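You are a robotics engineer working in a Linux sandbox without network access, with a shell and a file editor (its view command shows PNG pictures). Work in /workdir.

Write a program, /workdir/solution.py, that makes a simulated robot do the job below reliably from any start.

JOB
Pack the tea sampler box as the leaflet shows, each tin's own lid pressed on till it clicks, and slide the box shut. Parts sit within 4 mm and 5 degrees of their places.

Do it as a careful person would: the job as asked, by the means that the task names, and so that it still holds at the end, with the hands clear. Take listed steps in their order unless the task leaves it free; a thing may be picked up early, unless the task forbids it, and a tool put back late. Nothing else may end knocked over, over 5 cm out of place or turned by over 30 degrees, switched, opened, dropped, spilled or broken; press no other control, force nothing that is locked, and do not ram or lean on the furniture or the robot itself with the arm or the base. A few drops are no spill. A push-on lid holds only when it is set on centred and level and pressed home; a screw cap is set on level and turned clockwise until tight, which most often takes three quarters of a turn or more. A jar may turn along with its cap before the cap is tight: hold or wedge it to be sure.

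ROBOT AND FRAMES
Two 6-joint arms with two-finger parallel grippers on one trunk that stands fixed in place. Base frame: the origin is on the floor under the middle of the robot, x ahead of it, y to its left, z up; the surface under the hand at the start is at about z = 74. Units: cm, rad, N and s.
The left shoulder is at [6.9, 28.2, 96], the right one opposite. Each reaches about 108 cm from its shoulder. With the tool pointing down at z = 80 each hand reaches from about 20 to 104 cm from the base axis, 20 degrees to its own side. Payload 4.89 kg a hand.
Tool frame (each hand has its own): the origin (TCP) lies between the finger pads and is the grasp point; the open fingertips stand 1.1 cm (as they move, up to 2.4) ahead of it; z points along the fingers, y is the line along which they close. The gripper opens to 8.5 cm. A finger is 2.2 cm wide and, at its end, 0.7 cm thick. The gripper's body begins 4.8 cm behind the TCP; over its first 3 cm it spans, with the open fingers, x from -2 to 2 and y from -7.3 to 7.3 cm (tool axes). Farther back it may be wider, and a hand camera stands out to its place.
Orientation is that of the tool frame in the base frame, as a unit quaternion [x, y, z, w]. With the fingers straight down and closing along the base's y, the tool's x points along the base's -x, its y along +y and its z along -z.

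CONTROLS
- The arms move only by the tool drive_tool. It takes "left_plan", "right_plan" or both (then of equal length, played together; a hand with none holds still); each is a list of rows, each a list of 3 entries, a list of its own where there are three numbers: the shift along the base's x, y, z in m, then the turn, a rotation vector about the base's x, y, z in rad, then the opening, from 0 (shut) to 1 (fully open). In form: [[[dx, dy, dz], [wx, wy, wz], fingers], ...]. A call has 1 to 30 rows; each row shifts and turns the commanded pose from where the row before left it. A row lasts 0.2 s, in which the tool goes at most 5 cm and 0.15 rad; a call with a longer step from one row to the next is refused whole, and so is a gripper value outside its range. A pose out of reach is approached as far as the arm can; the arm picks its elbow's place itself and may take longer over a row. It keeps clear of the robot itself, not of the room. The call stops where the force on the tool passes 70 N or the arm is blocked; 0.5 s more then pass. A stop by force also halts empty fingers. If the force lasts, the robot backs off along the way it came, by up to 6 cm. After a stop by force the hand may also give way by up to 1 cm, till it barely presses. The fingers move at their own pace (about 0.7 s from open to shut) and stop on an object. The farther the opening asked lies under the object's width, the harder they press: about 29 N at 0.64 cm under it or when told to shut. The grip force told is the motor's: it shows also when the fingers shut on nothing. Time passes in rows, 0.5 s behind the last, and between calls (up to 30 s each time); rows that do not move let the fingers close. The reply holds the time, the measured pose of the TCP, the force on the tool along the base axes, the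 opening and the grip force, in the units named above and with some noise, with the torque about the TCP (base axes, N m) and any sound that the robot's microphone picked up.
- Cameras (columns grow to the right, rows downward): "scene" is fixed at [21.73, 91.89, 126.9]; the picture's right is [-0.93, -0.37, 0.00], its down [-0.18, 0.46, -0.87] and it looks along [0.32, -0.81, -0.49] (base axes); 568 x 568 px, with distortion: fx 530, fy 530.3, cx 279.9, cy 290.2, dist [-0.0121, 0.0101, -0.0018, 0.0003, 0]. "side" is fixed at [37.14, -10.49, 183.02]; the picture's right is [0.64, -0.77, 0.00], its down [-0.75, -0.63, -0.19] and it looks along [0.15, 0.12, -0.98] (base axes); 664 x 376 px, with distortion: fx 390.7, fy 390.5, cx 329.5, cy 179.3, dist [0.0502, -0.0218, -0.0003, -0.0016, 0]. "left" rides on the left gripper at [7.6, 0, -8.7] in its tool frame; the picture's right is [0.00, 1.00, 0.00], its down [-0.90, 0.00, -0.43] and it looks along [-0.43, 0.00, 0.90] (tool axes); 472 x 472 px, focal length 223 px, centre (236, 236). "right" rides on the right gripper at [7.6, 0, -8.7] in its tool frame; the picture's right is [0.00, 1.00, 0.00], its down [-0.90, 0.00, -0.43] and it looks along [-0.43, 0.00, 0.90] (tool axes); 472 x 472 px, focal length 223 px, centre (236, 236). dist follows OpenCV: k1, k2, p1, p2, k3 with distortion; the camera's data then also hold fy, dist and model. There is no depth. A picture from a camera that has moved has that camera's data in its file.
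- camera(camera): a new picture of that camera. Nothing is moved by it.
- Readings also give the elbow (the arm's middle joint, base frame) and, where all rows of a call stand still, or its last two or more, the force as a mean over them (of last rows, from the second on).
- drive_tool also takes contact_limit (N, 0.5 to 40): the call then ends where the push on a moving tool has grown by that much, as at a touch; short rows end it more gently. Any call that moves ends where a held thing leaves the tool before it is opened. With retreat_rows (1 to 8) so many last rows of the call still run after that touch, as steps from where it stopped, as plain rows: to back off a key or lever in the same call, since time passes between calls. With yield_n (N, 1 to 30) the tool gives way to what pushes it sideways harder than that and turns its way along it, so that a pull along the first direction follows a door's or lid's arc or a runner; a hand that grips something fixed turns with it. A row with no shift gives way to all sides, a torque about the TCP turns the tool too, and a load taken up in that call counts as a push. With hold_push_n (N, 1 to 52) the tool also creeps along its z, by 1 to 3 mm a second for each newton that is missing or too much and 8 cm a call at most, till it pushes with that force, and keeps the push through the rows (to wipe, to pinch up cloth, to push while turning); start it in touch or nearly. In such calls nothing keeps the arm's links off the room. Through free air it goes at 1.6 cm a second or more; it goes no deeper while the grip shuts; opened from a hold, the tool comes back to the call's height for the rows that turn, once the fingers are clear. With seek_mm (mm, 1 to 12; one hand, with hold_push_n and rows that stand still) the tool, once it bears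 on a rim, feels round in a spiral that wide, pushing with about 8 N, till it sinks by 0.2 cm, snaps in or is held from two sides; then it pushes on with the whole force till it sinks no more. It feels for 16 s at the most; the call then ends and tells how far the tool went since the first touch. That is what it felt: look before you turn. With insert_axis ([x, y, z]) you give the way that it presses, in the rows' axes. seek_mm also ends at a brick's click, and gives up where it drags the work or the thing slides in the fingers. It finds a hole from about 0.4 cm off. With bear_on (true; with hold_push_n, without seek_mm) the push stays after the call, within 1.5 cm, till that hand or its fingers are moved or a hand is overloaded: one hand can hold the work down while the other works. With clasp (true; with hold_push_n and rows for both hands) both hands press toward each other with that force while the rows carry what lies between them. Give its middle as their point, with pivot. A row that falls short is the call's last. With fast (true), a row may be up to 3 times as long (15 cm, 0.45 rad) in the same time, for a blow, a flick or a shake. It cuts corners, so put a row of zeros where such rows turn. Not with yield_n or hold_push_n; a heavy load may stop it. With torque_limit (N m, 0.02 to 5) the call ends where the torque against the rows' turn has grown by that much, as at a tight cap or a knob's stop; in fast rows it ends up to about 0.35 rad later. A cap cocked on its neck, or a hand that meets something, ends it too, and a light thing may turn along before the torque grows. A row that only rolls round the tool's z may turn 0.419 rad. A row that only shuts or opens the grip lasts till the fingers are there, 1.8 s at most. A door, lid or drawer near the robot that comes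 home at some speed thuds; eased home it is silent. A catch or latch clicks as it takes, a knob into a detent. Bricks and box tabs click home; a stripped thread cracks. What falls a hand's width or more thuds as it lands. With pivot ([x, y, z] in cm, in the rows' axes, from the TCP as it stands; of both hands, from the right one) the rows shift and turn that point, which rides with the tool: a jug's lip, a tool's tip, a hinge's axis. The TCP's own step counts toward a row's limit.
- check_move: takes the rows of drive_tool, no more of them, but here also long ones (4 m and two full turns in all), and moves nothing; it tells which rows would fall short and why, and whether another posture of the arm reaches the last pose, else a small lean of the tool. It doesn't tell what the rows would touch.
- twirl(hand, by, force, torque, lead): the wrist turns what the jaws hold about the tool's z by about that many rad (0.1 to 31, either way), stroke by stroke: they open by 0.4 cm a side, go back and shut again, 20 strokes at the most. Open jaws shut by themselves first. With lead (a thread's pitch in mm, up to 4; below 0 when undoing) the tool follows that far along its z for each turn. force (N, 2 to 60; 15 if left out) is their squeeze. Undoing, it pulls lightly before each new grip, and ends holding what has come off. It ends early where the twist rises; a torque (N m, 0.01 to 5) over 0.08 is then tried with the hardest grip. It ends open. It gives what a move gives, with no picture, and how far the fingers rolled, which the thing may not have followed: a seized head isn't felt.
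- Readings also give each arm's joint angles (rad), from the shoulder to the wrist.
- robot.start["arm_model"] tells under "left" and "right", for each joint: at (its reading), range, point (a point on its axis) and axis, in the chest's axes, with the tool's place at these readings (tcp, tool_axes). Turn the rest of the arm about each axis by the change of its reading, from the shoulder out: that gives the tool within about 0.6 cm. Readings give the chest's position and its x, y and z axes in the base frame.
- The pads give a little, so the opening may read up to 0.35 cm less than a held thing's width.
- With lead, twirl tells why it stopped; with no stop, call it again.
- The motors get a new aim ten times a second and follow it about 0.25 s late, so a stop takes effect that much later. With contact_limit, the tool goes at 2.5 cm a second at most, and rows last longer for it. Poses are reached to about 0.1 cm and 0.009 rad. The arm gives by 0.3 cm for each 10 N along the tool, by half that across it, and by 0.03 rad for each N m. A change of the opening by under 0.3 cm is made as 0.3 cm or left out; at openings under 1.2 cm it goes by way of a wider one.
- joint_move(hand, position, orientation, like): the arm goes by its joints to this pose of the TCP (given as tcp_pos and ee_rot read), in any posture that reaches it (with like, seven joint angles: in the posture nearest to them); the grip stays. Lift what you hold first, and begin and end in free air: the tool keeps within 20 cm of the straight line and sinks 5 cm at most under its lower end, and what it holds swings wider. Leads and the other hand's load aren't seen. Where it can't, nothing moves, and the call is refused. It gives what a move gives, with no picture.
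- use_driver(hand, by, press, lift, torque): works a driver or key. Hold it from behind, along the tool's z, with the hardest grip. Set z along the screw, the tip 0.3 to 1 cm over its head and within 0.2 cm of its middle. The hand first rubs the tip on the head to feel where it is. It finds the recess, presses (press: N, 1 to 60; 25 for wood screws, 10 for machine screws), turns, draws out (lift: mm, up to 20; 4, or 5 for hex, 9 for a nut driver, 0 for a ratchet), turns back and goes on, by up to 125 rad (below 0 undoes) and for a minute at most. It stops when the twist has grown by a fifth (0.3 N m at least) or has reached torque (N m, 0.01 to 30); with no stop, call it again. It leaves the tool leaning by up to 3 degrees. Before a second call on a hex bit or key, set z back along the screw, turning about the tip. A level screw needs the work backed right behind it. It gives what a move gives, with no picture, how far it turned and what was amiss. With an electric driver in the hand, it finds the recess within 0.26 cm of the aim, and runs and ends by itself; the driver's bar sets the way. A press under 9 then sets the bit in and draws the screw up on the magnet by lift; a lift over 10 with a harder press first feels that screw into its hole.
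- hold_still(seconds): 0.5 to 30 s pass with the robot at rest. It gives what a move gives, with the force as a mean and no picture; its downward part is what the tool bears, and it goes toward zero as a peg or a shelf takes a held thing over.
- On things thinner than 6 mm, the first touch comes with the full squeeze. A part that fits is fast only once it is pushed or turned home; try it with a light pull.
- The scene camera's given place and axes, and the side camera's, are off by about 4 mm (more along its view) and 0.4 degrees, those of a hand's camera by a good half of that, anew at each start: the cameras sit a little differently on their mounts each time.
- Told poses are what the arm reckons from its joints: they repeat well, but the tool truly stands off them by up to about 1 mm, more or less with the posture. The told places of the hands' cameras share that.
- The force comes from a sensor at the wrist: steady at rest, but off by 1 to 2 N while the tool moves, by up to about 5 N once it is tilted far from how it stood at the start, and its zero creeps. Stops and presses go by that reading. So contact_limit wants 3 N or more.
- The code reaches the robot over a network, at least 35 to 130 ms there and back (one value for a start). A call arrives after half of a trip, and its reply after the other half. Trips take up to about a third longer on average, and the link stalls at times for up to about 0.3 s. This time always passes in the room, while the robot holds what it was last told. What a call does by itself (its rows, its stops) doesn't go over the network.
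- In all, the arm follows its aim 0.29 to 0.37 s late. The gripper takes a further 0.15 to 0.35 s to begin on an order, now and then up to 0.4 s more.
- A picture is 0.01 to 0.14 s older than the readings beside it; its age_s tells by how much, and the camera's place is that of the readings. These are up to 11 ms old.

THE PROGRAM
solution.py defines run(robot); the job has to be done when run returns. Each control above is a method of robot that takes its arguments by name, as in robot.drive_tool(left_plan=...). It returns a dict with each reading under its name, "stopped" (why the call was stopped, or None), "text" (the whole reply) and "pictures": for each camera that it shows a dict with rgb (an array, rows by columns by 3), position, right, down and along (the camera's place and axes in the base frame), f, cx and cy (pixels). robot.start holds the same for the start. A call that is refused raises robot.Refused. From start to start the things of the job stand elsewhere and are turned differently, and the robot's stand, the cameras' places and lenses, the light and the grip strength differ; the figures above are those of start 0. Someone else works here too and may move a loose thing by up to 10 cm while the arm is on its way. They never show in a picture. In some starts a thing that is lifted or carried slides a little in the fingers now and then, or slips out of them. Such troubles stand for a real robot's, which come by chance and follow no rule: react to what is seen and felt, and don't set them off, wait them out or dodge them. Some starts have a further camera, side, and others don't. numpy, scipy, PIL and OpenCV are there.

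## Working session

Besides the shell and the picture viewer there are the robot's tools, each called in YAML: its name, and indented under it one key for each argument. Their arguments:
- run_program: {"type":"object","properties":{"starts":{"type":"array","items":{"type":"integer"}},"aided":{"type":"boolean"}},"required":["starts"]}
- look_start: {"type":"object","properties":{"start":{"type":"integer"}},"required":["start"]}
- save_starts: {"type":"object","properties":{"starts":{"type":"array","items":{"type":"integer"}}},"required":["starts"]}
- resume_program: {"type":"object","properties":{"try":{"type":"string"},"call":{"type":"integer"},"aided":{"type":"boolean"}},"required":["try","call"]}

Start 0 reads:
clock: 0.0
left_tcp_pos: [56.65, 31.65, 107.65]
left_ee_rot: [0.0, 1.0, 0.0, 0.0]
left_ft_force: [0.0, 0.0, 0.0]
left_torque: [0.0, 0.0, 0.0]
left_gripper_width: 8.53
left_grip_force: 0.0
left_joint angles: [-0.061, 0.031, 0.0, 1.71, 1.74, 1.571, -0.061]
left_elbow: [7.31, 41.41, 138.52]
right_tcp_pos: [68.83, -18.12, 99.75]
right_ee_rot: [0.0, 1.0, 0.0, 0.0]
right_ft_force: [0.0, 0.0, 0.0]
right_torque: [0.0, 0.0, 0.0]
right_gripper_width: 8.53
right_grip_force: 0.1
right_joint angles: [0.162, 0.44, 0.0, 1.403, 1.841, 1.571, 0.162]
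right_elbow: [23.7, -38.4, 134.5]
chest position: [-0.01, -0.01, 95.99]
chest axes: [[1.0, 0.0, 0.0], [0.0, 1.0, 0.0], [0.0, 0.0, 1.0]]
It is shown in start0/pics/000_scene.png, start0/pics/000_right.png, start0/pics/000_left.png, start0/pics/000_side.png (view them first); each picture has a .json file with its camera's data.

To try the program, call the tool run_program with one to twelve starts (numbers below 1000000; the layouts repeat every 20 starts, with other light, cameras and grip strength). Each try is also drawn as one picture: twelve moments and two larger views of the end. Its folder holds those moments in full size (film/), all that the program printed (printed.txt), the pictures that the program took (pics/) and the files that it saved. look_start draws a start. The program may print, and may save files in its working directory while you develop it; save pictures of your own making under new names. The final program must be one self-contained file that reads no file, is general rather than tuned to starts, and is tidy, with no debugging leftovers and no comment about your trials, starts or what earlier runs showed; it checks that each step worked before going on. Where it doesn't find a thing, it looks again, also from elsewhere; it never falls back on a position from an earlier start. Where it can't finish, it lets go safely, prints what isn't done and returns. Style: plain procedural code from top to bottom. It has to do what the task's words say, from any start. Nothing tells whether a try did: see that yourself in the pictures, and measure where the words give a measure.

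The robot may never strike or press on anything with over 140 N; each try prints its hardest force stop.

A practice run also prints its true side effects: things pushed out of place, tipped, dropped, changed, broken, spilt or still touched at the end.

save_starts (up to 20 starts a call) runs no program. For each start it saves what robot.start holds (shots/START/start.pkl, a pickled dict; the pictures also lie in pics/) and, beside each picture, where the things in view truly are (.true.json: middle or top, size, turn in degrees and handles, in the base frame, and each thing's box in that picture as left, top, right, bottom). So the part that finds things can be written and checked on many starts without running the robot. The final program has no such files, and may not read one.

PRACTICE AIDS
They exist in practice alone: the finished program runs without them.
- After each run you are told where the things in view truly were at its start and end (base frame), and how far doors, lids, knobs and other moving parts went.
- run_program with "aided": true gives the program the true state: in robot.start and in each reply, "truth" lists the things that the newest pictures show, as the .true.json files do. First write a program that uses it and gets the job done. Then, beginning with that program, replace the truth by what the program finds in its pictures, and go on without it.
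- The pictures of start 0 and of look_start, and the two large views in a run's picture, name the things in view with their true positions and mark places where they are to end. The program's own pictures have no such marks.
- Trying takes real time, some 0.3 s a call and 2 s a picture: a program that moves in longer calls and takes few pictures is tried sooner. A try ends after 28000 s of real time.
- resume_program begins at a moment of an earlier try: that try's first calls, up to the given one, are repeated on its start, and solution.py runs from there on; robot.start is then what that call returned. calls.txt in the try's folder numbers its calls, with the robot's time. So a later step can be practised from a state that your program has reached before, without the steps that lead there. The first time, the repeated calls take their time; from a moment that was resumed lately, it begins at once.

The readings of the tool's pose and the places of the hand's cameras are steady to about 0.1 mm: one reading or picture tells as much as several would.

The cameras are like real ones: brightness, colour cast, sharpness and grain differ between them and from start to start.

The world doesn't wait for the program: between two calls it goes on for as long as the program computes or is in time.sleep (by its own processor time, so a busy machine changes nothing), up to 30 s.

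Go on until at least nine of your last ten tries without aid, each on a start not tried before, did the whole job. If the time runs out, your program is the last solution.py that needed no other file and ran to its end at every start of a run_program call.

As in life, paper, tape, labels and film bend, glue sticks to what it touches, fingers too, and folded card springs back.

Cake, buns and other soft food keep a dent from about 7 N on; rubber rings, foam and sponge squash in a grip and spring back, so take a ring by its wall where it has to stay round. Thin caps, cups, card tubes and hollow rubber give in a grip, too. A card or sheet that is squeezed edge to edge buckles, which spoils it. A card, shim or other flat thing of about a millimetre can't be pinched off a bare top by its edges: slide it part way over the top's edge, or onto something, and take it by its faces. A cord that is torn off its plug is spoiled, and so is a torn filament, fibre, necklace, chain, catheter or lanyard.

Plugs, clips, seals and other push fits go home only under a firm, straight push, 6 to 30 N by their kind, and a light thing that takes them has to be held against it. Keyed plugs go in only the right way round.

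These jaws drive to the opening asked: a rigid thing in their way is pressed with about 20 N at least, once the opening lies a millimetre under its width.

```bash
cd /workdir; ls -laR . | head -60; cat start0/pics/*.json; nproc; free -g; python3 -c "import cv2, scipy, numpy, sys; print(cv2.__version__, scipy.__version__, numpy.__version__, sys.version)"; pip list 2>/dev/null
```

```text
.:
total 16
drwxr-xr-x  4 agent agent 4096 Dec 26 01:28 .
drwxr-xr-x 22 root  root  4096 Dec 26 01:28 ..
drwxr-xr-x  2 agent agent 4096 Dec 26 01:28 pics
drwxr-xr-x  3 agent agent 4096 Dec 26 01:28 start0

./pics:
total 8
drwxr-xr-x 2 agent agent 4096 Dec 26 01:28 .
drwxr-xr-x 4 agent agent 4096 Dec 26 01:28 ..

./start0:
total 12
drwxr-xr-x 3 agent agent 4096 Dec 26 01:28 .
drwxr-xr-x 4 agent agent 4096 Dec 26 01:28 ..
drwxr-xr-x 2 agent agent 4096 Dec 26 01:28 pics

./start0/pics:
total 1528
drwxr-xr-x 2 agent agent   4096 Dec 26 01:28 .
drwxr-xr-x 3 agent agent   4096 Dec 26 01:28 ..
-rw-r--r-- 1 agent agent    193 Jan  1  1970 000_left.json
-rw-r--r-- 1 agent agent 352187 Jan  1  1970 000_left.png
-rw-r--r-- 1 agent agent    194 Jan  1  1970 000_right.json
-rw-r--r-- 1 agent agent 291610 Jan  1  1970 000_right.png
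-rw-r--r-- 1 agent agent    273 Jan  1  1970 000_scene.json
-rw-r--r-- 1 agent agent 520756 Jan  1  1970 000_scene.png
-rw-r--r-- 1 agent agent    277 Jan  1  1970 000_side.json
-rw-r--r-- 1 agent agent 365766 Jan  1  1970 000_side.png
{"position": [49.11, 31.64, 116.39], "right": [0.0007, 1.0, 0.0014], "down": [0.9025, -0.0013, 0.4307], "along": [0.4307, 0.0009, -0.9025], "f": 223.4, "cx": 236.0, "cy": 236.0, "age_s": 0.043}{"position": [61.24, -18.18, 108.54], "right": [0.0002, 1.0, 0.0014], "down": [0.9025, -0.0007, 0.4306], "along": [0.4306, 0.0012, -0.9025], "f": 223.4, "cx": 236.0, "cy": 236.0, "age_s": 0.043}{"position": [21.73, 91.89, 126.9], "right": [-0.9302, -0.367, 0.0], "down": [-0.1816, 0.4603, -0.869], "along": [0.3189, -0.8083, -0.4949], "f": 530.0, "cx": 279.9, "cy": 290.2, "fy": 530.3, "dist": [-0.0121, 0.0101, -0.0018, 0.0003, 0], "model": "radial", "age_s": 0.033}{"position": [37.14, -10.49, 183.02], "right": [0.6409, -0.7676, 0.0], "down": [-0.7536, -0.6292, -0.1903], "along": [0.1461, 0.1219, -0.9817], "f": 390.7, "cx": 329.5, "cy": 179.3, "fy": 390.5, "dist": [0.0502, -0.0218, -0.0003, -0.0016, 0], "model": "radial", "age_s": 0.067}2
               total        used        free      shared  buff/cache   available
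Mem:               3           0           3           0           0           3
Swap:              0           0           0
4.12.0 1.16.1 2.3.5 3.13.15 (main, Aug  5 2026, 12:25:43) [GCC 15.3.0]
```

View /workdir/start0/pics/000_scene.png

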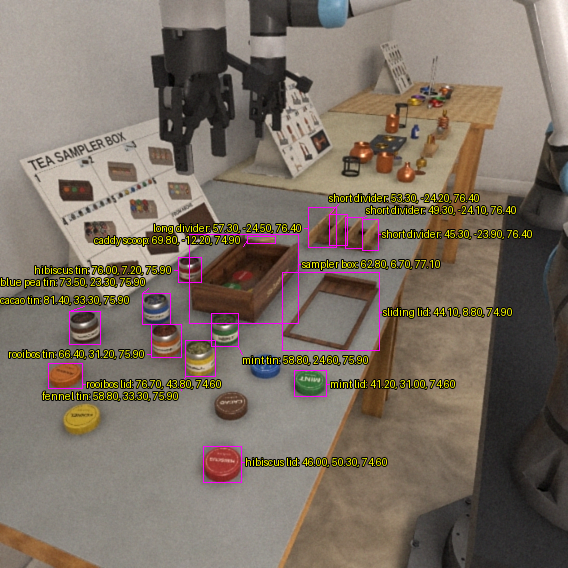

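View /workdir/start0/pics/000_right.png

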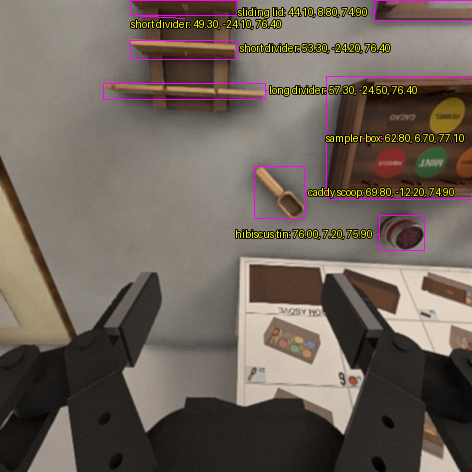

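View /workdir/start0/pics/000_left.png

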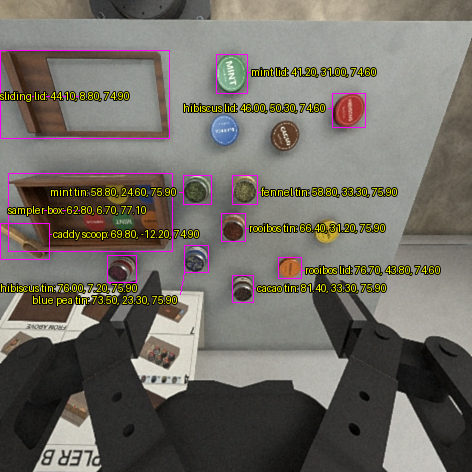

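View /workdir/start0/pics/000_side.png

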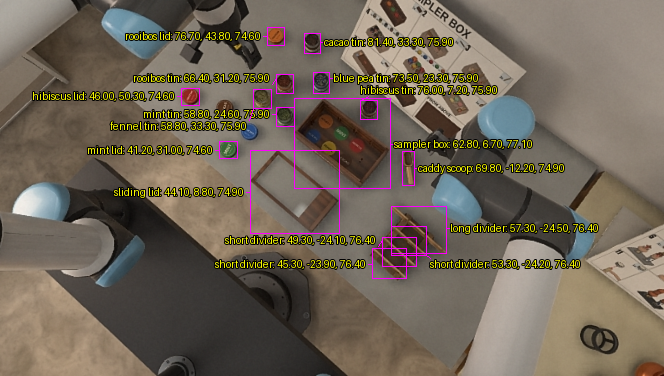

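save_starts:
  starts: [0,1,2,3,4,5,6,7,8,9,10,11,12,13,14,15,16,17,18,19]

```text
shots/0: start.pkl, pics/000_scene.true.json, pics/000_right.true.json, pics/000_left.true.json, pics/000_side.true.json
shots/1: start.pkl, pics/000_scene.true.json, pics/000_right.true.json, pics/000_left.true.json, pics/000_side.true.json
shots/2: start.pkl, pics/000_scene.true.json, pics/000_right.true.json, pics/000_left.true.json, pics/000_side.true.json
shots/3: start.pkl, pics/000_scene.true.json, pics/000_right.true.json, pics/000_left.true.json, pics/000_side.true.json
shots/4: start.pkl, pics/000_scene.true.json, pics/000_right.true.json, pics/000_left.true.json, pics/000_side.true.json
shots/5: start.pkl, pics/000_scene.true.json, pics/000_right.true.json, pics/000_left.true.json, pics/000_side.true.json
shots/6: start.pkl, pics/000_scene.true.json, pics/000_right.true.json, pics/000_left.true.json, pics/000_side.true.json
shots/7: start.pkl, pics/000_scene.true.json, pics/000_right.true.json, pics/000_left.true.json, pics/000_side.true.json
shots/8: start.pkl, pics/000_scene.true.json, pics/000_right.true.json, pics/000_left.true.json, pics/000_side.true.json
shots/9: start.pkl, pics/000_scene.true.json, pics/000_right.true.json, pics/000_left.true.json, pics/000_side.true.json
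shots/10: start.pkl, pics/000_scene.true.json, pics/000_right.true.json, pics/000_left.true.json, pics/000_side.true.json
shots/11: start.pkl, pics/000_scene.true.json, pics/000_right.true.json, pics/000_left.true.json, pics/000_side.true.json
shots/12: start.pkl, pics/000_scene.true.json, pics/000_right.true.json, pics/000_left.true.json, pics/000_side.true.json
shots/13: start.pkl, pics/000_scene.true.json, pics/000_right.true.json, pics/000_left.true.json, pics/000_side.true.json
shots/14: start.pkl, pics/000_scene.true.json, pics/000_right.true.json, pics/000_left.true.json, pics/000_side.true.json
shots/15: start.pkl, pics/000_scene.true.json, pics/000_right.true.json, pics/000_left.true.json, pics/000_side.true.json
shots/16: start.pkl, pics/000_scene.true.json, pics/000_right.true.json, pics/000_left.true.json, pics/000_side.true.json
shots/17: start.pkl, pics/000_scene.true.json, pics/000_right.true.json, pics/000_left.true.json, pics/000_side.true.json
shots/18: start.pkl, pics/000_scene.true.json, pics/000_right.true.json, pics/000_left.true.json, pics/000_side.true.json
shots/19: start.pkl, pics/000_scene.true.json, pics/000_right.true.json, pics/000_left.true.json, pics/000_side.true.json
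```

```bash
cd /workdir; ls -R shots/0; for f in shots/0/pics/*.true.json; do echo $f; cat $f; echo; done; python3 -c "
import pickle
d=pickle.load(open('shots/0/start.pkl','rb'))
for k,v in d.items():
    if k=='pictures':
        for c,p in v.items(): print(c,{a:(b if a!='rgb' else b.shape) for a,b in p.items()})
    else: print(k,':',v)
"
```

```text
shots/0:
pics
start.pkl

shots/0/pics:
000_left.json
000_left.png
000_left.true.json
000_right.json
000_right.png
000_right.true.json
000_scene.json
000_scene.png
000_scene.true.json
000_side.json
000_side.png
000_side.true.json
shots/0/pics/000_left.true.json
{"time_s": 0.0, "things": [{"name": "sampler box", "centre": [62.8, 6.7, 77.1], "size": [23.4, 12.8, 6.2], "yaw": -89.0, "tilt": 0, "foot_top_z": [74.0, 80.2], "box": [8, 173, 172, 251]}, {"name": "long divider", "centre": [57.3, -24.5, 76.4], "size": [18.3, 0.4, 3.6], "yaw": -92.0, "tilt": 0, "foot_top_z": [74.6, 78.2]}, {"name": "short divider", "centre": [45.3, -23.9, 76.4], "size": [11.1, 0.4, 3.6], "yaw": -92.0, "tilt": 0, "foot_top_z": [74.6, 78.2]}, {"name": "short divider", "centre": [49.3, -24.1, 76.4], "size": [11.1, 0.4, 3.6], "yaw": -92.0, "tilt": 0, "foot_top_z": [74.6, 78.2]}, {"name": "short divider", "centre": [53.3, -24.2, 76.4], "size": [11.1, 0.4, 3.6], "yaw": -92.0, "tilt": 0, "foot_top_z": [74.6, 78.2]}, {"name": "rooibos tin", "centre": [66.4, 31.2, 75.9], "size": [4.6, 4.6, 3.9], "yaw": -167.0, "tilt": 0, "foot_top_z": [74.0, 77.9], "box": [221, 213, 245, 241]}, {"name": "mint tin", "centre": [58.8, 24.6, 75.9], "size": [4.6, 4.6, 3.9], "yaw": 95.0, "tilt": 0, "foot_top_z": [74.0, 77.9], "box": [183, 175, 211, 204]}, {"name": "hibiscus tin", "centre": [76.0, 7.2, 75.9], "size": [4.6, 4.6, 3.9], "yaw": 117.0, "tilt": 0, "foot_top_z": [74.0, 77.9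], "box": [107, 255, 136, 282]}, {"name": "blue pea tin", "centre": [73.5, 23.3, 75.9], "size": [4.6, 4.6, 3.9], "yaw": -38.0, "tilt": 0, "foot_top_z": [74.0, 77.9], "box": [184, 245, 208, 272]}, {"name": "fennel tin", "centre": [58.8, 33.3, 75.9], "size": [4.6, 4.6, 3.9], "yaw": -58.0, "tilt": 0, "foot_top_z": [74.0, 77.9], "box": [232, 175, 257, 204]}, {"name": "cacao tin", "centre": [81.4, 33.3, 75.9], "size": [4.6, 4.6, 3.9], "yaw": -127.0, "tilt": 0, "foot_top_z": [74.0, 77.9], "box": [232, 275, 253, 302]}, {"name": "caddy scoop", "centre": [69.8, -12.2, 74.9], "size": [2.6, 9.6, 1.8], "yaw": 135.0, "tilt": 0, "foot_top_z": [74.0, 75.8], "box": [0, 223, 49, 259]}, {"name": "sliding lid", "centre": [44.1, 8.8, 74.9], "size": [23.0, 11.8, 1.8], "yaw": -90.0, "tilt": 0, "foot_top_z": [74.0, 75.8], "box": [0, 50, 169, 138]}, {"name": "rooibos lid", "centre": [76.7, 43.8, 74.6], "size": [4.9, 4.8, 1.2], "yaw": 2.0, "tilt": 0, "foot_top_z": [74.0, 75.2], "box": [278, 257, 301, 278]}, {"name": "mint lid", "centre": [41.2, 31.0, 74.6], "size": [4.9, 4.8, 1.2], "yaw": 12.0, "tilt": 0, "foot_top_z": [74.0, 75.2], "box": [216, 54, 247, 93]}, {"name": "hibiscus lid", "centre": [46.0, 50.3, 74.6], "size": [4.9, 4.8, 1.2], "yaw": 15.0, "tilt": 0, "foot_top_z": [74.0, 75.2], "box": [332, 93, 365, 127]}]}
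shots/0/pics/000_right.true.json
{"time_s": 0.0, "things": [{"name": "sampler box", "centre": [62.8, 6.7, 77.1], "size": [23.4, 12.8, 6.2], "yaw": -89.0, "tilt": 0, "foot_top_z": [74.0, 80.2], "box": [326, 76, 472, 199]}, {"name": "long divider", "centre": [57.3, -24.5, 76.4], "size": [18.3, 0.4, 3.6], "yaw": -92.0, "tilt": 0, "foot_top_z": [74.6, 78.2], "box": [103, 83, 265, 99]}, {"name": "short divider", "centre": [45.3, -23.9, 76.4], "size": [11.1, 0.4, 3.6], "yaw": -92.0, "tilt": 0, "foot_top_z": [74.6, 78.2]}, {"name": "short divider", "centre": [49.3, -24.1, 76.4], "size": [11.1, 0.4, 3.6], "yaw": -92.0, "tilt": 0, "foot_top_z": [74.6, 78.2], "box": [131, 0, 237, 15]}, {"name": "short divider", "centre": [53.3, -24.2, 76.4], "size": [11.1, 0.4, 3.6], "yaw": -92.0, "tilt": 0, "foot_top_z": [74.6, 78.2], "box": [130, 40, 236, 59]}, {"name": "rooibos tin", "centre": [66.4, 31.2, 75.9], "size": [4.6, 4.6, 3.9], "yaw": -167.0, "tilt": 0, "foot_top_z": [74.0, 77.9]}, {"name": "mint tin", "centre": [58.8, 24.6, 75.9], "size": [4.6, 4.6, 3.9], "yaw": 95.0, "tilt": 0, "foot_top_z": [74.0, 77.9]}, {"name": "hibiscus tin", "centre": [76.0, 7.2, 75.9], "size": [4.6, 4.6, 3.9], "yaw": 117.0, "tilt": 0, "foot_top_z": [74.0, 77.9], "box": [379, 215, 424, 250]}, {"name": "blue pea tin", "centre": [73.5, 23.3, 75.9], "size": [4.6, 4.6, 3.9], "yaw": -38.0, "tilt": 0, "foot_top_z": [74.0, 77.9]}, {"name": "fennel tin", "centre": [58.8, 33.3, 75.9], "size": [4.6, 4.6, 3.9], "yaw": -58.0, "tilt": 0, "foot_top_z": [74.0, 77.9]}, {"name": "cacao tin", "centre": [81.4, 33.3, 75.9], "size": [4.6, 4.6, 3.9], "yaw": -127.0, "tilt": 0, "foot_top_z": [74.0, 77.9]}, {"name": "caddy scoop", "centre": [69.8, -12.2, 74.9], "size": [2.6, 9.6, 1.8], "yaw": 135.0, "tilt": 0, "foot_top_z": [74.0, 75.8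], "box": [254, 166, 304, 218]}, {"name": "sliding lid", "centre": [44.1, 8.8, 74.9], "size": [23.0, 11.8, 1.8], "yaw": -90.0, "tilt": 0, "foot_top_z": [74.0, 75.8], "box": [374, 0, 472, 20]}, {"name": "rooibos lid", "centre": [76.7, 43.8, 74.6], "size": [4.9, 4.8, 1.2], "yaw": 2.0, "tilt": 0, "foot_top_z": [74.0, 75.2]}, {"name": "mint lid", "centre": [41.2, 31.0, 74.6], "size": [4.9, 4.8, 1.2], "yaw": 12.0, "tilt": 0, "foot_top_z": [74.0, 75.2]}, {"name": "hibiscus lid", "centre": [46.0, 50.3, 74.6], "size": [4.9, 4.8, 1.2], "yaw": 15.0, "tilt": 0, "foot_top_z": [74.0, 75.2]}]}
shots/0/pics/000_scene.true.json
{"time_s": 0.0, "things": [{"name": "sampler box", "centre": [62.8, 6.7, 77.1], "size": [23.4, 12.8, 6.2], "yaw": -89.0, "tilt": 0, "foot_top_z": [74.0, 80.2], "box": [189, 234, 298, 323]}, {"name": "long divider", "centre": [57.3, -24.5, 76.4], "size": [18.3, 0.4, 3.6], "yaw": -92.0, "tilt": 0, "foot_top_z": [74.6, 78.2], "box": [308, 207, 336, 247]}, {"name": "short divider", "centre": [45.3, -23.9, 76.4], "size": [11.1, 0.4, 3.6], "yaw": -92.0, "tilt": 0, "foot_top_z": [74.6, 78.2], "box": [362, 219, 378, 250]}, {"name": "short divider", "centre": [49.3, -24.1, 76.4], "size": [11.1, 0.4, 3.6], "yaw": -92.0, "tilt": 0, "foot_top_z": [74.6, 78.2], "box": [345, 217, 362, 248]}, {"name": "short divider", "centre": [53.3, -24.2, 76.4], "size": [11.1, 0.4, 3.6], "yaw": -92.0, "tilt": 0, "foot_top_z": [74.6, 78.2], "box": [329, 214, 347, 245]}, {"name": "rooibos tin", "centre": [66.4, 31.2, 75.9], "size": [4.6, 4.6, 3.9], "yaw": -167.0, "tilt": 0, "foot_top_z": [74.0, 77.9], "box": [151, 324, 181, 357]}, {"name": "mint tin", "centre": [58.8, 24.6, 75.9], "size": [4.6, 4.6, 3.9], "yaw": 95.0, "tilt": 0, "foot_top_z": [74.0, 77.9], "box": [211, 313, 238, 346]}, {"name":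 "hibiscus tin", "centre": [76.0, 7.2, 75.9], "size": [4.6, 4.6, 3.9], "yaw": 117.0, "tilt": 0, "foot_top_z": [74.0, 77.9], "box": [178, 257, 201, 282]}, {"name": "blue pea tin", "centre": [73.5, 23.3, 75.9], "size": [4.6, 4.6, 3.9], "yaw": -38.0, "tilt": 0, "foot_top_z": [74.0, 77.9], "box": [142, 293, 170, 324]}, {"name": "fennel tin", "centre": [58.8, 33.3, 75.9], "size": [4.6, 4.6, 3.9], "yaw": -58.0, "tilt": 0, "foot_top_z": [74.0, 77.9], "box": [185, 340, 215, 376]}, {"name": "cacao tin", "centre": [81.4, 33.3, 75.9], "size": [4.6, 4.6, 3.9], "yaw": -127.0, "tilt": 0, "foot_top_z": [74.0, 77.9], "box": [69, 311, 100, 344]}, {"name": "caddy scoop", "centre": [69.8, -12.2, 74.9], "size": [2.6, 9.6, 1.8], "yaw": 135.0, "tilt": 0, "foot_top_z": [74.0, 75.8], "box": [247, 236, 275, 243]}, {"name": "sliding lid", "centre": [44.1, 8.8, 74.9], "size": [23.0, 11.8, 1.8], "yaw": -90.0, "tilt": 0, "foot_top_z": [74.0, 75.8], "box": [282, 272, 379, 350]}, {"name": "rooibos lid", "centre": [76.7, 43.8, 74.6], "size": [4.9, 4.8, 1.2], "yaw": 2.0, "tilt": 0, "foot_top_z": [74.0, 75.2], "box": [48, 363, 82, 388]}, {"name": "mint lid", "centre": [41.2, 31.0, 74.6], "size": [4.9, 4.8, 1.2], "yaw": 12.0, "tilt": 0, "foot_top_z": [74.0, 75.2], "box": [294, 370, 326, 396]}, {"name": "hibiscus lid", "centre": [46.0, 50.3, 74.6], "size": [4.9, 4.8, 1.2], "yaw": 15.0, "tilt": 0, "foot_top_z": [74.0, 75.2], "box": [203, 446, 241, 482]}]}
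shots/0/pics/000_side.true.json
{"time_s": 0.0, "things": [{"name": "sampler box", "centre": [62.8, 6.7, 77.1], "size": [23.4, 12.8, 6.2], "yaw": -89.0, "tilt": 0, "foot_top_z": [74.0, 80.2], "box": [294, 98, 390, 188]}, {"name": "long divider", "centre": [57.3, -24.5, 76.4], "size": [18.3, 0.4, 3.6], "yaw": -92.0, "tilt": 0, "foot_top_z": [74.6, 78.2], "box": [391, 206, 446, 253]}, {"name": "short divider", "centre": [45.3, -23.9, 76.4], "size": [11.1, 0.4, 3.6], "yaw": -92.0, "tilt": 0, "foot_top_z": [74.6, 78.2], "box": [372, 248, 406, 278]}, {"name": "short divider", "centre": [49.3, -24.1, 76.4], "size": [11.1, 0.4, 3.6], "yaw": -92.0, "tilt": 0, "foot_top_z": [74.6, 78.2], "box": [382, 237, 416, 266]}, {"name": "short divider", "centre": [53.3, -24.2, 76.4], "size": [11.1, 0.4, 3.6], "yaw": -92.0, "tilt": 0, "foot_top_z": [74.6, 78.2], "box": [391, 226, 426, 255]}, {"name": "rooibos tin", "centre": [66.4, 31.2, 75.9], "size": [4.6, 4.6, 3.9], "yaw": -167.0, "tilt": 0, "foot_top_z": [74.0, 77.9], "box": [276, 74, 293, 93]}, {"name": "mint tin", "centre": [58.8, 24.6, 75.9], "size": [4.6, 4.6, 3.9], "yaw": 95.0, "tilt": 0, "foot_top_z": [74.0, 77.9], "box": [276, 107, 294, 126]}, {"name": "hibiscus tin", "centre": [76.0, 7.2, 75.9], "size": [4.6, 4.6, 3.9], "yaw": 117.0, "tilt": 0, "foot_top_z": [74.0, 77.9], "box": [360, 100, 377, 119]}, {"name": "blue pea tin", "centre": [73.5, 23.3, 75.9], "size": [4.6, 4.6, 3.9], "yaw": -38.0, "tilt": 0, "foot_top_z": [74.0, 77.9], "box": [313, 72, 329, 93]}, {"name": "fennel tin", "centre": [58.8, 33.3, 75.9], "size": [4.6, 4.6, 3.9], "yaw": -58.0, "tilt": 0, "foot_top_z": [74.0, 77.9], "box": [253, 89, 271, 108]}, {"name": "cacao tin", "centre": [81.4, 33.3, 75.9], "size": [4.6, 4.6, 3.9], "yaw": -127.0, "tilt": 0, "foot_top_z":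 [74.0, 77.9], "box": [304, 33, 320, 53]}, {"name": "caddy scoop", "centre": [69.8, -12.2, 74.9], "size": [2.6, 9.6, 1.8], "yaw": 135.0, "tilt": 0, "foot_top_z": [74.0, 75.8], "box": [402, 151, 414, 185]}, {"name": "sliding lid", "centre": [44.1, 8.8, 74.9], "size": [23.0, 11.8, 1.8], "yaw": -90.0, "tilt": 0, "foot_top_z": [74.0, 75.8], "box": [250, 150, 339, 233]}, {"name": "rooibos lid", "centre": [76.7, 43.8, 74.6], "size": [4.9, 4.8, 1.2], "yaw": 2.0, "tilt": 0, "foot_top_z": [74.0, 75.2], "box": [267, 27, 284, 45]}, {"name": "mint lid", "centre": [41.2, 31.0, 74.6], "size": [4.9, 4.8, 1.2], "yaw": 12.0, "tilt": 0, "foot_top_z": [74.0, 75.2], "box": [219, 141, 237, 158]}, {"name": "hibiscus lid", "centre": [46.0, 50.3, 74.6], "size": [4.9, 4.8, 1.2], "yaw": 15.0, "tilt": 0, "foot_top_z": [74.0, 75.2], "box": [181, 88, 199, 105]}]}
stopped : None
text : clock: 0.0
left_tcp_pos: [56.65, 31.65, 107.65]
left_ee_rot: [0.0, 1.0, 0.0, 0.0]
left_ft_force: [0.0, 0.0, 0.0]
left_torque: [0.0, 0.0, 0.0]
left_gripper_width: 8.53
left_grip_force: 0.0
left_joint angles: [-0.061, 0.031, 0.0, 1.71, 1.74, 1.571, -0.061]
left_elbow: [7.31, 41.41, 138.52]
right_tcp_pos: [68.83, -18.12, 99.75]
right_ee_rot: [0.0, 1.0, 0.0, 0.0]
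right_ft_force: [0.0, 0.0, 0.0]
right_torque: [0.0, 0.0, 0.0]
right_gripper_width: 8.53
right_grip_force: 0.1
right_joint angles: [0.162, 0.44, 0.0, 1.403, 1.841, 1.571, 0.162]
right_elbow: [23.7, -38.4, 134.5]
chest position: [-0.01, -0.01, 95.99]
chest axes: [[1.0, 0.0, 0.0], [0.0, 1.0, 0.0], [0.0, 0.0, 1.0]]
clock : 0.0
left_tcp_pos : [56.65, 31.65, 107.65]
left_ee_rot : [0.0, 1.0, 0.0, 0.0]
left_ft_force : [0.0, 0.0, 0.0]
left_torque : [0.0, 0.0, 0.0]
left_gripper_width : 8.53
left_grip_force : 0.0
left_joint angles : [-0.061, 0.031, 0.0, 1.71, 1.74, 1.571, -0.061]
left_elbow : [7.31, 41.41, 138.52]
right_tcp_pos : [68.83, -18.12, 99.75]
right_ee_rot : [0.0, 1.0, 0.0, 0.0]
right_ft_force : [0.0, 0.0, 0.0]
right_torque : [0.0, 0.0, 0.0]
right_gripper_width : 8.53
right_grip_force : 0.1
right_joint angles : [0.162, 0.44, 0.0, 1.403, 1.841, 1.571, 0.162]
right_elbow : [23.7, -38.4, 134.5]
chest position : [-0.01, -0.01, 95.99]
chest axes : [[1.0, 0.0, 0.0], [0.0, 1.0, 0.0], [0.0, 0.0, 1.0]]
scene {'position': array([ 21.73,  91.89, 126.9 ]), 'right': array([-0.9302, -0.367 ,  0.    ]), 'down': array([-0.1816,  0.4603, -0.869 ]), 'along': array([ 0.3189, -0.8083, -0.4949]), 'f': 530.0, 'cx': 279.9, 'cy': 290.2, 'fy': 530.3, 'dist': array([-0.0121,  0.0101, -0.0018,  0.0003,  0.    ]), 'model': 'radial', 'age_s': 0.033, 'rgb': (568, 568, 3)}
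right {'position': array([ 61.24, -18.18, 108.54]), 'right': array([2.0e-04, 1.0e+00, 1.4e-03]), 'down': array([ 9.025e-01, -7.000e-04,  4.306e-01]), 'along': array([ 0.4306,  0.0012, -0.9025]), 'f': 223.4, 'cx': 236.0, 'cy': 236.0, 'age_s': 0.043, 'rgb': (472, 472, 3)}
left {'position': array([ 49.11,  31.64, 116.39]), 'right': array([7.0e-04, 1.0e+00, 1.4e-03]), 'down': array([ 0.9025, -0.0013,  0.4307]), 'along': array([ 4.307e-01,  9.000e-04, -9.025e-01]), 'f': 223.4, 'cx': 236.0, 'cy': 236.0, 'age_s': 0.043, 'rgb': (472, 472, 3)}
side {'position': array([ 37.14, -10.49, 183.02]), 'right': array([ 0.6409, -0.7676,  0.    ]), 'down': array([-0.7536, -0.6292, -0.1903]), 'along': array([ 0.1461,  0.1219, -0.9817]), 'f': 390.7, 'cx': 329.5, 'cy': 179.3, 'fy': 390.5, 'dist': array([ 0.0502, -0.0218, -0.0003, -0.0016,  0.    ]), 'model': 'radial', 'age_s': 0.067, 'rgb': (376, 664, 3)}
arm_model : {'left': {'at': [-0.06126, 0.03072, 0.0, 1.71025, 1.74079, 1.57062, -0.06144], 'range': [[-2.96706, 2.96706], [-1.65806, 1.95477], [0.0, 0.0], [0.03491, 2.86234], [-1.15192, 4.76475], [-2.96706, 2.96706], [-3.05433, 3.05433]], 'point': [[6.0, 42.0, 0.0], [6.84, 28.23, 0.0], [6.84, 28.23, 0.0], [7.35, 41.38, 42.48], [45.91, 43.74, 35.84], [46.68, 31.07, 35.84], [56.66, 31.68, 25.84]], 'axis': [[0.0, 0.0, -1.0], [-0.0612, 0.9981, 0.0], [0.0, 0.0, 0.0], [-0.0612, 0.9981, 0.0], [0.0612, -0.9981, 0.0], [0.9981, 0.0612, -0.0002], [0.0001, 0.0002, 1.0]], 'slides': [False, False, False, False, False, False, False], 'tcp': [56.66, 31.67, 11.64], 'tool_axes': [[-1.0, 0.0003, 0.0001], [0.0003, 1.0, -0.0002], [-0.0001, -0.0002, -1.0]]}, 'right': {'at': [0.16232, 0.43947, 0.0, 1.40255, 1.84185, 1.57062, 0.16249], 'range': [[-2.96706, 2.96706], [-1.65806, 1.95477], [0.0, 0.0], [0.03491, 2.86234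], [-1.15192, 4.76475], [-2.96706, 2.96706], [-3.05433, 3.05433]], 'point': [[6.0, -42.0, 0.0], [3.77, -28.38, 0.0], [3.77, -28.38, 0.0], [23.73, -38.39, 38.46], [61.0, -32.28, 27.96], [58.95, -19.75, 27.96], [68.82, -18.13, 17.96]], 'axis': [[0.0, 0.0, 1.0], [-0.1617, 0.9868, 0.0], [0.0, 0.0, 0.0], [-0.1617, 0.9868, 0.0], [0.1617, -0.9868, 0.0], [-0.9868, -0.1617, 0.0], [0.0, 0.0002, -1.0]], 'slides': [False, False, False, False, False, False, False], 'tcp': [68.81, -18.13, 3.76], 'tool_axes': [[-1.0, 0.0001, 0.0], [0.0001, 1.0, 0.0002], [0.0, 0.0002, -1.0]]}}
```

```bash
cd /workdir; cat > summ.py <<'E'
import json,glob,pickle
for s in range(20):
    d=pickle.load(open(f'shots/{s}/start.pkl','rb'))
    T={}
    for f in glob.glob(f'shots/{s}/pics/*.true.json'):
        for t in json.load(open(f))['things']:
            T[(t['name'],tuple(t['centre']))]=t
    print('---',s,list(d['pictures']),d['left_tcp_pos'],d['right_tcp_pos'],d['chest position'],d['left_ee_rot'],d['right_ee_rot'])
    for k in sorted(T):
        t=T[k]; print('  ',t['name'],t['centre'],t['size'],t['yaw'],t['tilt'],t['foot_top_z'], {a:b for a,b in t.items() if a not in('name','centre','size','yaw','tilt','foot_top_z','box')} or '')
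E
python3 summ.py | head -150
```

```text
--- 0 ['scene', 'right', 'left', 'side'] [56.65, 31.65, 107.65] [68.83, -18.12, 99.75] [-0.01, -0.01, 95.99] [0.0, 1.0, 0.0, 0.0] [0.0, 1.0, 0.0, 0.0]
   blue pea tin [73.5, 23.3, 75.9] [4.6, 4.6, 3.9] -38.0 0 [74.0, 77.9] 
   cacao tin [81.4, 33.3, 75.9] [4.6, 4.6, 3.9] -127.0 0 [74.0, 77.9] 
   caddy scoop [69.8, -12.2, 74.9] [2.6, 9.6, 1.8] 135.0 0 [74.0, 75.8] 
   fennel tin [58.8, 33.3, 75.9] [4.6, 4.6, 3.9] -58.0 0 [74.0, 77.9] 
   hibiscus lid [46.0, 50.3, 74.6] [4.9, 4.8, 1.2] 15.0 0 [74.0, 75.2] 
   hibiscus tin [76.0, 7.2, 75.9] [4.6, 4.6, 3.9] 117.0 0 [74.0, 77.9] 
   long divider [57.3, -24.5, 76.4] [18.3, 0.4, 3.6] -92.0 0 [74.6, 78.2] 
   mint lid [41.2, 31.0, 74.6] [4.9, 4.8, 1.2] 12.0 0 [74.0, 75.2] 
   mint tin [58.8, 24.6, 75.9] [4.6, 4.6, 3.9] 95.0 0 [74.0, 77.9] 
   rooibos lid [76.7, 43.8, 74.6] [4.9, 4.8, 1.2] 2.0 0 [74.0, 75.2] 
   rooibos tin [66.4, 31.2, 75.9] [4.6, 4.6, 3.9] -167.0 0 [74.0, 77.9] 
   sampler box [62.8, 6.7, 77.1] [23.4, 12.8, 6.2] -89.0 0 [74.0, 80.2] 
   short divider [45.3, -23.9, 76.4] [11.1, 0.4, 3.6] -92.0 0 [74.6, 78.2] 
   short divider [49.3, -24.1, 76.4] [11.1, 0.4, 3.6] -92.0 0 [74.6, 78.2] 
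   short divider [53.3, -24.2, 76.4] [11.1, 0.4, 3.6] -92.0 0 [74.6, 78.2] 
   sliding lid [44.1, 8.8, 74.9] [23.0, 11.8, 1.8] -90.0 0 [74.0, 75.8] 
--- 1 ['scene', 'right', 'left', 'side'] [52.28, 20.26, 109.83] [54.33, -25.95, 102.24] [-0.0, 0.0, 96.0] [0.001, 1.0, 0.0, 0.0] [0.0, 1.0, 0.0, 0.0]
   blue pea tin [93.9, 21.8, 75.9] [4.6, 4.6, 3.9] 131.0 0 [74.0, 77.9] 
   cacao tin [83.5, 16.7, 75.9] [4.6, 4.6, 3.9] -36.0 0 [74.0, 77.9] 
   caddy scoop [81.0, -29.1, 74.9] [2.6, 9.6, 1.8] -94.0 0 [74.0, 75.8] 
   fennel tin [61.7, 26.0, 75.9] [4.6, 4.6, 3.9] -144.0 0 [74.0, 77.9] 
   hibiscus lid [46.1, 15.1, 74.6] [4.9, 4.8, 1.2] -159.0 0 [74.0, 75.2] 
   hibiscus tin [68.6, 5.1, 75.9] [4.6, 4.6, 3.9] 153.0 0 [74.0, 77.9] 
   long divider [66.0, -30.6, 76.4] [18.3, 0.4, 3.6] -75.0 0 [74.6, 78.2] 
   mint lid [75.9, 23.3, 74.6] [4.9, 4.8, 1.2] -90.0 0 [74.0, 75.2] 
   mint tin [71.1, 37.4, 75.9] [4.6, 4.6, 3.9] 148.0 0 [74.0, 77.9] 
   rooibos lid [49.9, 24.6, 74.6] [4.9, 4.8, 1.2] 159.0 0 [74.0, 75.2] 
   rooibos tin [78.6, 4.5, 75.9] [4.6, 4.6, 3.9] -28.0 0 [74.0, 77.9] 
   sampler box [73.3, -10.3, 77.1] [23.4, 12.8, 6.2] -14.0 0 [74.0, 80.2] 
   short divider [54.4, -33.6, 76.4] [11.1, 0.4, 3.6] -75.0 0 [74.6, 78.2] 
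   short divider [58.3, -32.6, 76.4] [11.1, 0.4, 3.6] -75.0 0 [74.6, 78.2] 
   short divider [62.1, -31.5, 76.4] [11.1, 0.4, 3.6] -75.0 0 [74.6, 78.2] 
   sliding lid [50.3, -8.0, 74.9] [23.0, 11.8, 1.8] -85.0 0 [74.0, 75.8] 
--- 2 ['scene', 'right', 'left', 'side'] [55.86, 31.6, 100.9] [52.39, -19.84, 109.48] [0.02, 0.0, 96.0] [-0.002, 1.0, 0.0, 0.001] [0.0, 1.0, 0.001, 0.0]
   blue pea tin [62.1, 30.2, 75.9] [4.6, 4.6, 3.9] -59.0 0 [74.0, 77.9] 
   cacao tin [46.1, 16.7, 75.9] [4.6, 4.6, 3.9] 70.0 0 [74.0, 77.9] 
   caddy scoop [63.9, -22.2, 74.9] [2.6, 9.6, 1.8] 115.0 0 [74.0, 75.8] 
   fennel tin [82.1, 25.1, 75.9] [4.6, 4.6, 3.9] -3.0 0 [74.0, 77.9] 
   hibiscus lid [38.7, 24.7, 74.6] [4.9, 4.8, 1.2] 123.0 0 [74.0, 75.2] 
   hibiscus tin [74.4, 4.9, 75.9] [4.6, 4.6, 3.9] 38.0 0 [74.0, 77.9] 
   long divider [52.8, -33.6, 76.4] [18.3, 0.4, 3.6] -100.0 0 [74.6, 78.2] 
   mint lid [38.2, 16.7, 74.6] [4.9, 4.8, 1.2] -111.0 0 [74.0, 75.2] 
   mint tin [73.7, 24.8, 75.9] [4.6, 4.6, 3.9] 90.0 0 [74.0, 77.9] 
   rooibos lid [49.4, 28.5, 74.6] [4.9, 4.8, 1.2] -80.0 0 [74.0, 75.2] 
   rooibos tin [63.0, 20.2, 75.9] [4.6, 4.6, 3.9] -47.0 0 [74.0, 77.9] 
   sampler box [62.1, -3.2, 77.1] [23.4, 12.8, 6.2] -91.0 0 [74.0, 80.2] 
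   short divider [41.0, -31.5, 76.4] [11.1, 0.4, 3.6] -100.0 0 [74.6, 78.2] 
   short divider [44.9, -32.2, 76.4] [11.1, 0.4, 3.6] -100.0 0 [74.6, 78.2] 
   short divider [48.9, -32.8, 76.4] [11.1, 0.4, 3.6] -100.0 0 [74.6, 78.2] 
   sliding lid [46.1, -7.4, 74.9] [23.0, 11.8, 1.8] -83.0 0 [74.0, 75.8] 
--- 3 ['scene', 'right', 'left', 'side'] [60.35, 25.28, 107.72] [52.46, -19.59, 102.96] [0.01, -0.01, 96.01] [0.0, 1.0, 0.0, 0.0] [0.0, 1.0, 0.0, -0.001]
   blue pea tin [57.1, 41.0, 75.9] [4.6, 4.6, 3.9] -57.0 0 [74.0, 77.9] 
   cacao tin [69.9, 6.9, 75.9] [4.6, 4.6, 3.9] -33.0 0 [74.0, 77.9] 
   caddy scoop [67.9, -39.4, 74.9] [2.6, 9.6, 1.8] 31.0 0 [74.0, 75.8] 
   fennel tin [68.3, -4.9, 75.9] [4.6, 4.6, 3.9] -20.0 0 [74.0, 77.9] 
   hibiscus lid [53.6, 7.5, 74.6] [4.9, 4.8, 1.2] 33.0 0 [74.0, 75.2] 
   hibiscus tin [61.7, 13.5, 75.9] [4.6, 4.6, 3.9] -80.0 0 [74.0, 77.9] 
   long divider [50.2, -41.7, 76.4] [18.3, 0.4, 3.6] -106.0 0 [74.6, 78.2] 
   mint lid [36.1, 11.1, 74.6] [4.9, 4.8, 1.2] 160.0 0 [74.0, 75.2] 
   mint tin [54.5, 27.0, 75.9] [4.6, 4.6, 3.9] -78.0 0 [74.0, 77.9] 
   rooibos lid [46.0, 29.4, 74.6] [4.9, 4.8, 1.2] -136.0 0 [74.0, 75.2] 
   rooibos tin [41.6, 40.3, 75.9] [4.6, 4.6, 3.9] 97.0 0 [74.0, 77.9] 
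   sampler box [55.8, -9.6, 77.1] [23.4, 12.8, 6.2] -88.0 0 [74.0, 80.2] 
   short divider [38.7, -38.3, 76.4] [11.1, 0.4, 3.6] -106.0 0 [74.6, 78.2] 
   short divider [42.6, -39.4, 76.4] [11.1, 0.4, 3.6] -106.0 0 [74.6, 78.2] 
   short divider [46.4, -40.5, 76.4] [11.1, 0.4, 3.6] -106.0 0 [74.6, 78.2] 
   sliding lid [38.4, -8.3, 74.9] [23.0, 11.8, 1.8] -87.0 0 [74.0, 75.8] 
--- 4 ['scene', 'right', 'left', 'side'] [53.87, 15.52, 108.35] [70.62, -36.11, 103.31] [-0.0, 0.0, 96.0] [-0.001, 1.0, 0.0, 0.0] [-0.001, 1.0, -0.002, 0.001]
   blue pea tin [51.5, 8.0, 75.9] [4.6, 4.6, 3.9] -118.0 0 [74.0, 77.9] 
   cacao tin [55.6, 36.3, 75.9] [4.6, 4.6, 3.9] 132.0 0 [74.0, 77.9] 
   caddy scoop [66.8, -25.0, 74.9] [2.6, 9.6, 1.8] -166.0 0 [74.0, 75.8] 
   fennel tin [80.3, 32.9, 75.9] [4.6, 4.6, 3.9] 105.0 0 [74.0, 77.9] 
   hibiscus lid [40.7, 19.5, 74.6] [4.9, 4.8, 1.2] 4.0 0 [74.0, 75.2] 
   hibiscus tin [75.9, -10.6, 75.9] [4.6, 4.6, 3.9] 0.0 0 [74.0, 77.9] 
   long divider [52.4, -38.8, 76.4] [18.3, 0.4, 3.6] -117.0 0 [74.6, 78.2] 
   mint lid [43.7, 12.3, 74.6] [4.9, 4.8, 1.2] -97.0 0 [74.0, 75.2] 
   mint tin [67.2, 12.7, 75.9] [4.6, 4.6, 3.9] 20.0 0 [74.0, 77.9] 
   rooibos lid [50.4, 25.7, 74.6] [4.9, 4.8, 1.2] -92.0 0 [74.0, 75.2] 
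   rooibos tin [63.3, 28.2, 75.9] [4.6, 4.6, 3.9] 61.0 0 [74.0, 77.9] 
   sampler box [63.6, -4.2, 77.1] [23.4, 12.8, 6.2] 84.0 0 [74.0, 80.2] 
   short divider [41.8, -33.2, 76.4] [11.1, 0.4, 3.6] -117.0 0 [74.6, 78.2] 
   short divider [45.3, -35.0, 76.4] [11.1, 0.4, 3.6] -117.0 0 [74.6, 78.2] 
   short divider [48.9, -36.9, 76.4] [11.1, 0.4, 3.6] -117.0 0 [74.6, 78.2] 
   sliding lid [44.5, -11.5, 74.9] [23.0, 11.8, 1.8] -102.0 0 [74.0, 75.8] 
--- 5 ['scene', 'right', 'left', 'side'] [57.12, 19.24, 100.81] [60.37, -21.44, 108.71] [-0.0, -0.0, 95.99] [0.0, 1.0, -0.001, 0.0] [0.001, 1.0, 0.0, -0.001]
   blue pea tin [51.5, 26.1, 75.9] [4.6, 4.6, 3.9] -130.0 0 [74.0, 77.9] 
   cacao tin [92.9, 20.5, 75.9] [4.6, 4.6, 3.9] -25.0 0 [74.0, 77.9] 
   caddy scoop [78.3, -27.2, 74.9] [2.6, 9.6, 1.8] -10.0 0 [74.0, 75.8] 
   fennel tin [49.5, 17.3, 75.9] [4.6, 4.6, 3.9] 47.0 0 [74.0, 77.9] 
   hibiscus lid [59.0, 43.9, 74.6] [4.9, 4.8, 1.2] 150.0 0 [74.0, 75.2] 
   hibiscus tin [63.7, 10.7, 75.9] [4.6, 4.6, 3.9] -4.0 0 [74.0, 77.9] 
   long divider [57.4, -32.4, 76.4] [18.3, 0.4, 3.6] -99.0 0 [74.6, 78.2] 
   mint lid [49.6, 8.7, 74.6] [4.9, 4.8, 1.2] -28.0 0 [74.0, 75.2] 
   mint tin [70.3, 39.2, 75.9] [4.6, 4.6, 3.9] 7.0 0 [74.0, 77.9] 
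   rooibos lid [72.0, 26.4, 74.6] [4.9, 4.8, 1.2] -153.0 0 [74.0, 75.2] 
   rooibos tin [62.1, 23.5, 75.9] [4.6, 4.6, 3.9] 134.0 0 [74.0, 77.9] 
   sampler box [65.7, -8.0, 77.1] [23.4, 12.8, 6.2] -89.0 0 [74.0, 80.2] 
   short divider [45.5, -30.4, 76.4] [11.1, 0.4, 3.6] -99.0 0 [74.6, 78.2] 
   short divider [49.5, -31.0, 76.4] [11.1, 0.4, 3.6] -99.0 0 [74.6, 78.2] 
   short divider [53.4, -31.7, 76.4] [11.1, 0.4, 3.6] -99.0 0 [74.6, 78.2] 
   sliding lid [49.5, -8.8, 74.9] [23.0, 11.8, 1.8] -81.0 0 [74.0, 75.8] 
--- 6 ['scene', 'right', 'left', 'side'] [67.3, 35.1, 104.67] [54.42, -13.6, 103.37] [0.02, 0.01, 95.99] [0.0, 1.0, 0.0, 0.0] [0.0, 1.0, 0.0, 0.0]
   blue pea tin [67.7, 54.6, 75.9] [4.6, 4.6, 3.9] 50.0 0 [74.0, 77.9] 
   cacao tin [60.8, 27.9, 75.9] [4.6, 4.6, 3.9] 170.0 0 [74.0, 77.9] 
   caddy scoop [77.0, -17.8, 74.9] [2.6, 9.6, 1.8] -19.0 0 [74.0, 75.8] 
   fennel tin [83.7, 38.0, 75.9] [4.6, 4.6, 3.9] 20.0 0 [74.0, 77.9] 
   hibiscus lid [58.5, 49.2, 74.6] [4.9, 4.8, 1.2] 99.0 0 [74.0, 75.2] 
   hibiscus tin [49.4, 26.9, 75.9] [4.6, 4.6, 3.9] -83.0 0 [74.0, 77.9] 
   long divider [65.8, -26.3, 76.4] [18.3, 0.4, 3.6] -89.0 0 [74.6, 78.2] 
   mint lid [66.9, 41.9, 74.6] [4.9, 4.8, 1.2] -151.0 0 [74.0, 75.2] 
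   mint tin [76.4, 32.7, 75.9] [4.6, 4.6, 3.9] -173.0 0 [74.0, 77.9] 
   rooibos lid [51.4, 35.3, 74.6] [4.9, 4.8, 1.2] -106.0 0 [74.0, 75.2] 
   rooibos tin [93.3, 48.7, 75.9] [4.6, 4.6, 3.9] -110.0 0 [74.0, 77.9] 
   sampler box [77.2, 4.7, 77.1] [23.4, 12.8, 6.2] -91.0 0 [74.0, 80.2] 
   short divider [53.8, -26.4, 76.4] [11.1, 0.4, 3.6] -89.0 0 [74.6, 78.2] 
   short divider [57.8, -26.3, 76.4] [11.1, 0.4, 3.6] -89.0 0 [74.6, 78.2] 
   short divider [61.8, -26.3, 76.4] [11.1, 0.4, 3.6] -89.0 0 [74.6, 78.2] 
   sliding lid [55.3, 0.7, 74.9] [23.0, 11.8, 1.8] 80.0 0 [74.0, 75.8] 
--- 7 ['scene', 'right', 'left', 'side'] [47.13, 37.84, 105.13] [55.79, -5.4, 108.49] [0.01, -0.01, 95.99] [0.0, 1.0, 0.001, 0.0] [0.0, 1.0, 0.0, 0.001]
   blue pea tin [49.2, 33.3, 75.9] [4.6, 4.6, 3.9] -150.0 0 [74.0, 77.9] 
   cacao tin [64.1, 33.8, 75.9] [4.6, 4.6, 3.9] 12.0 0 [74.0, 77.9] 
   caddy scoop [61.0, -20.9, 74.9] [2.6, 9.6, 1.8] -123.0 0 [74.0, 75.8] 
   fennel tin [45.1, 22.2, 75.9] [4.6, 4.6, 3.9] 9.0 0 [74.0, 77.9] 
   hibiscus lid [33.4, 29.4, 74.6] [4.9, 4.8, 1.2] -96.0 0 [74.0, 75.2] 
   hibiscus tin [33.4, 22.8, 75.9] [4.6, 4.6, 3.9] 88.0 0 [74.0, 77.9] 
   long divider [43.4, -23.1, 76.4] [18.3, 0.4, 3.6] -88.0 0 [74.6, 78.2] 
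   mint lid [29.6, 37.4, 74.6] [4.9, 4.8, 1.2] -15.0 0 [74.0, 75.2] 
   mint tin [70.5, 19.7, 75.9] [4.6, 4.6, 3.9] -165.0 0 [74.0, 77.9] 
   rooibos lid [45.5, 45.9, 74.6] [4.9, 4.8, 1.2] -100.0 0 [74.0, 75.2] 
   rooibos tin [57.2, 23.8, 75.9] [4.6, 4.6, 3.9] 67.0 0 [74.0, 77.9] 
   sampler box [57.0, 0.1, 77.1] [23.4, 12.8, 6.2] -73.0 0 [74.0, 80.2] 
   short divider [31.4, -23.4, 76.4] [11.1, 0.4, 3.6] -88.0 0 [74.6, 78.2] 
   short divider [35.4, -23.3, 76.4] [11.1, 0.4, 3.6] -88.0 0 [74.6, 78.2] 
   short divider [39.4, -23.2, 76.4] [11.1, 0.4, 3.6] -88.0 0 [74.6, 78.2] 
   sliding lid [35.7, 5.3, 74.9] [23.0, 11.8, 1.8] -104.0 0 [74.0, 75.8] 
--- 8 ['scene', 'right', 'left', 'side'] [54.82, 11.44, 107.86] [60.57, -29.67, 104.22] [-0.01, -0.0, 96.0] [0.0, 1.0, 0.0, -0.001] [0.0, 1.0, 0.0, 0.0]
   blue pea tin [64.6, 8.4, 75.9] [4.6, 4.6, 3.9] 160.0 0 [74.0, 77.9] 
   cacao tin [49.0, 38.3, 75.9] [4.6, 4.6, 3.9] -65.0 0 [74.0, 77.9] 
   caddy scoop [60.2, -28.0, 74.9] [2.6, 9.6, 1.8] 85.0 0 [74.0, 75.8] 
   fennel tin [58.2, 16.0, 75.9] [4.6, 4.6, 3.9] -87.0 0 [74.0, 77.9] 
   hibiscus lid [39.1, 40.1, 74.6] [4.9, 4.8, 1.2] -133.0 0 [74.0, 75.2] 
   hibiscus tin [67.7, 21.7, 75.9] [4.6, 4.6, 3.9] 34.0 0 [74.0, 77.9] 
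   long divider [47.9, -32.2, 76.4] [18.3, 0.4, 3.6] -95.0 0 [74.6, 78.2] 
   mint lid [58.6, 33.0, 74.6] [4.9, 4.8, 1.2] -87.0 0 [74.0, 75.2] 
   mint tin [77.3, 26.9, 75.9] [4.6, 4.6, 3.9] 78.0 0 [74.0, 77.9] 
   rooibos lid [69.4, 33.3, 74.6] [4.9, 4.8, 1.2] -94.0 0 [74.0, 75.2] 
   rooibos tin [34.1, 24.5, 75.9] [4.6, 4.6, 3.9] -138.0 0 [74.0, 77.9] 
   sampler box [61.9, -11.0, 77.1] [23.4, 12.8, 6.2] 72.0 0 [74.0, 80.2] 
   short divider [35.9, -31.1, 76.4] [11.1, 0.4, 3.6] -95.0 0 [74.6, 78.2] Traceback (most recent call last):
  File "/workdir/summ.py", line 10, in <module>
    t=T[k]; print('  ',t['name'],t['centre'],t['size'],t['yaw'],t['tilt'],t['foot_top_z'], {a:b for a,b in t.items() if a not in('name','centre','size','yaw','tilt','foot_top_z','box')} or '')
            ~~~~~^^^^^^^^^^^^^^^^^^^^^^^^^^^^^^^^^^^^^^^^^^^^^^^^^^^^^^^^^^^^^^^^^^^^^^^^^^^^^^^^^^^^^^^^^^^^^^^^^^^^^^^^^^^^^^^^^^^^^^^^^^^^^^^^^^^^^^^^^^^^^^^^^^^^^^^^^^^^^^^^^^^^^^^^^^^^^^^
BrokenPipeError: [Errno 32] Broken pipe
```

```bash
cd /workdir; mkdir -p v; python3 -c "
import cv2,numpy as np
for k in range(2):
  ims=[cv2.imread(f'shots/{s}/pics/000_scene.png') for s in range(k*10,k*10+10)]
  ims=[cv2.resize(i,(480,480),interpolation=cv2.INTER_AREA) for i in ims]
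  ims+= [np.zeros_like(ims[0])]*2
  cv2.imwrite(f'v/scenes{k}.png',np.vstack([np.hstack(ims[i*4:i*4+4]) for i in range(3)]))
"
```

```text
(no output)
```

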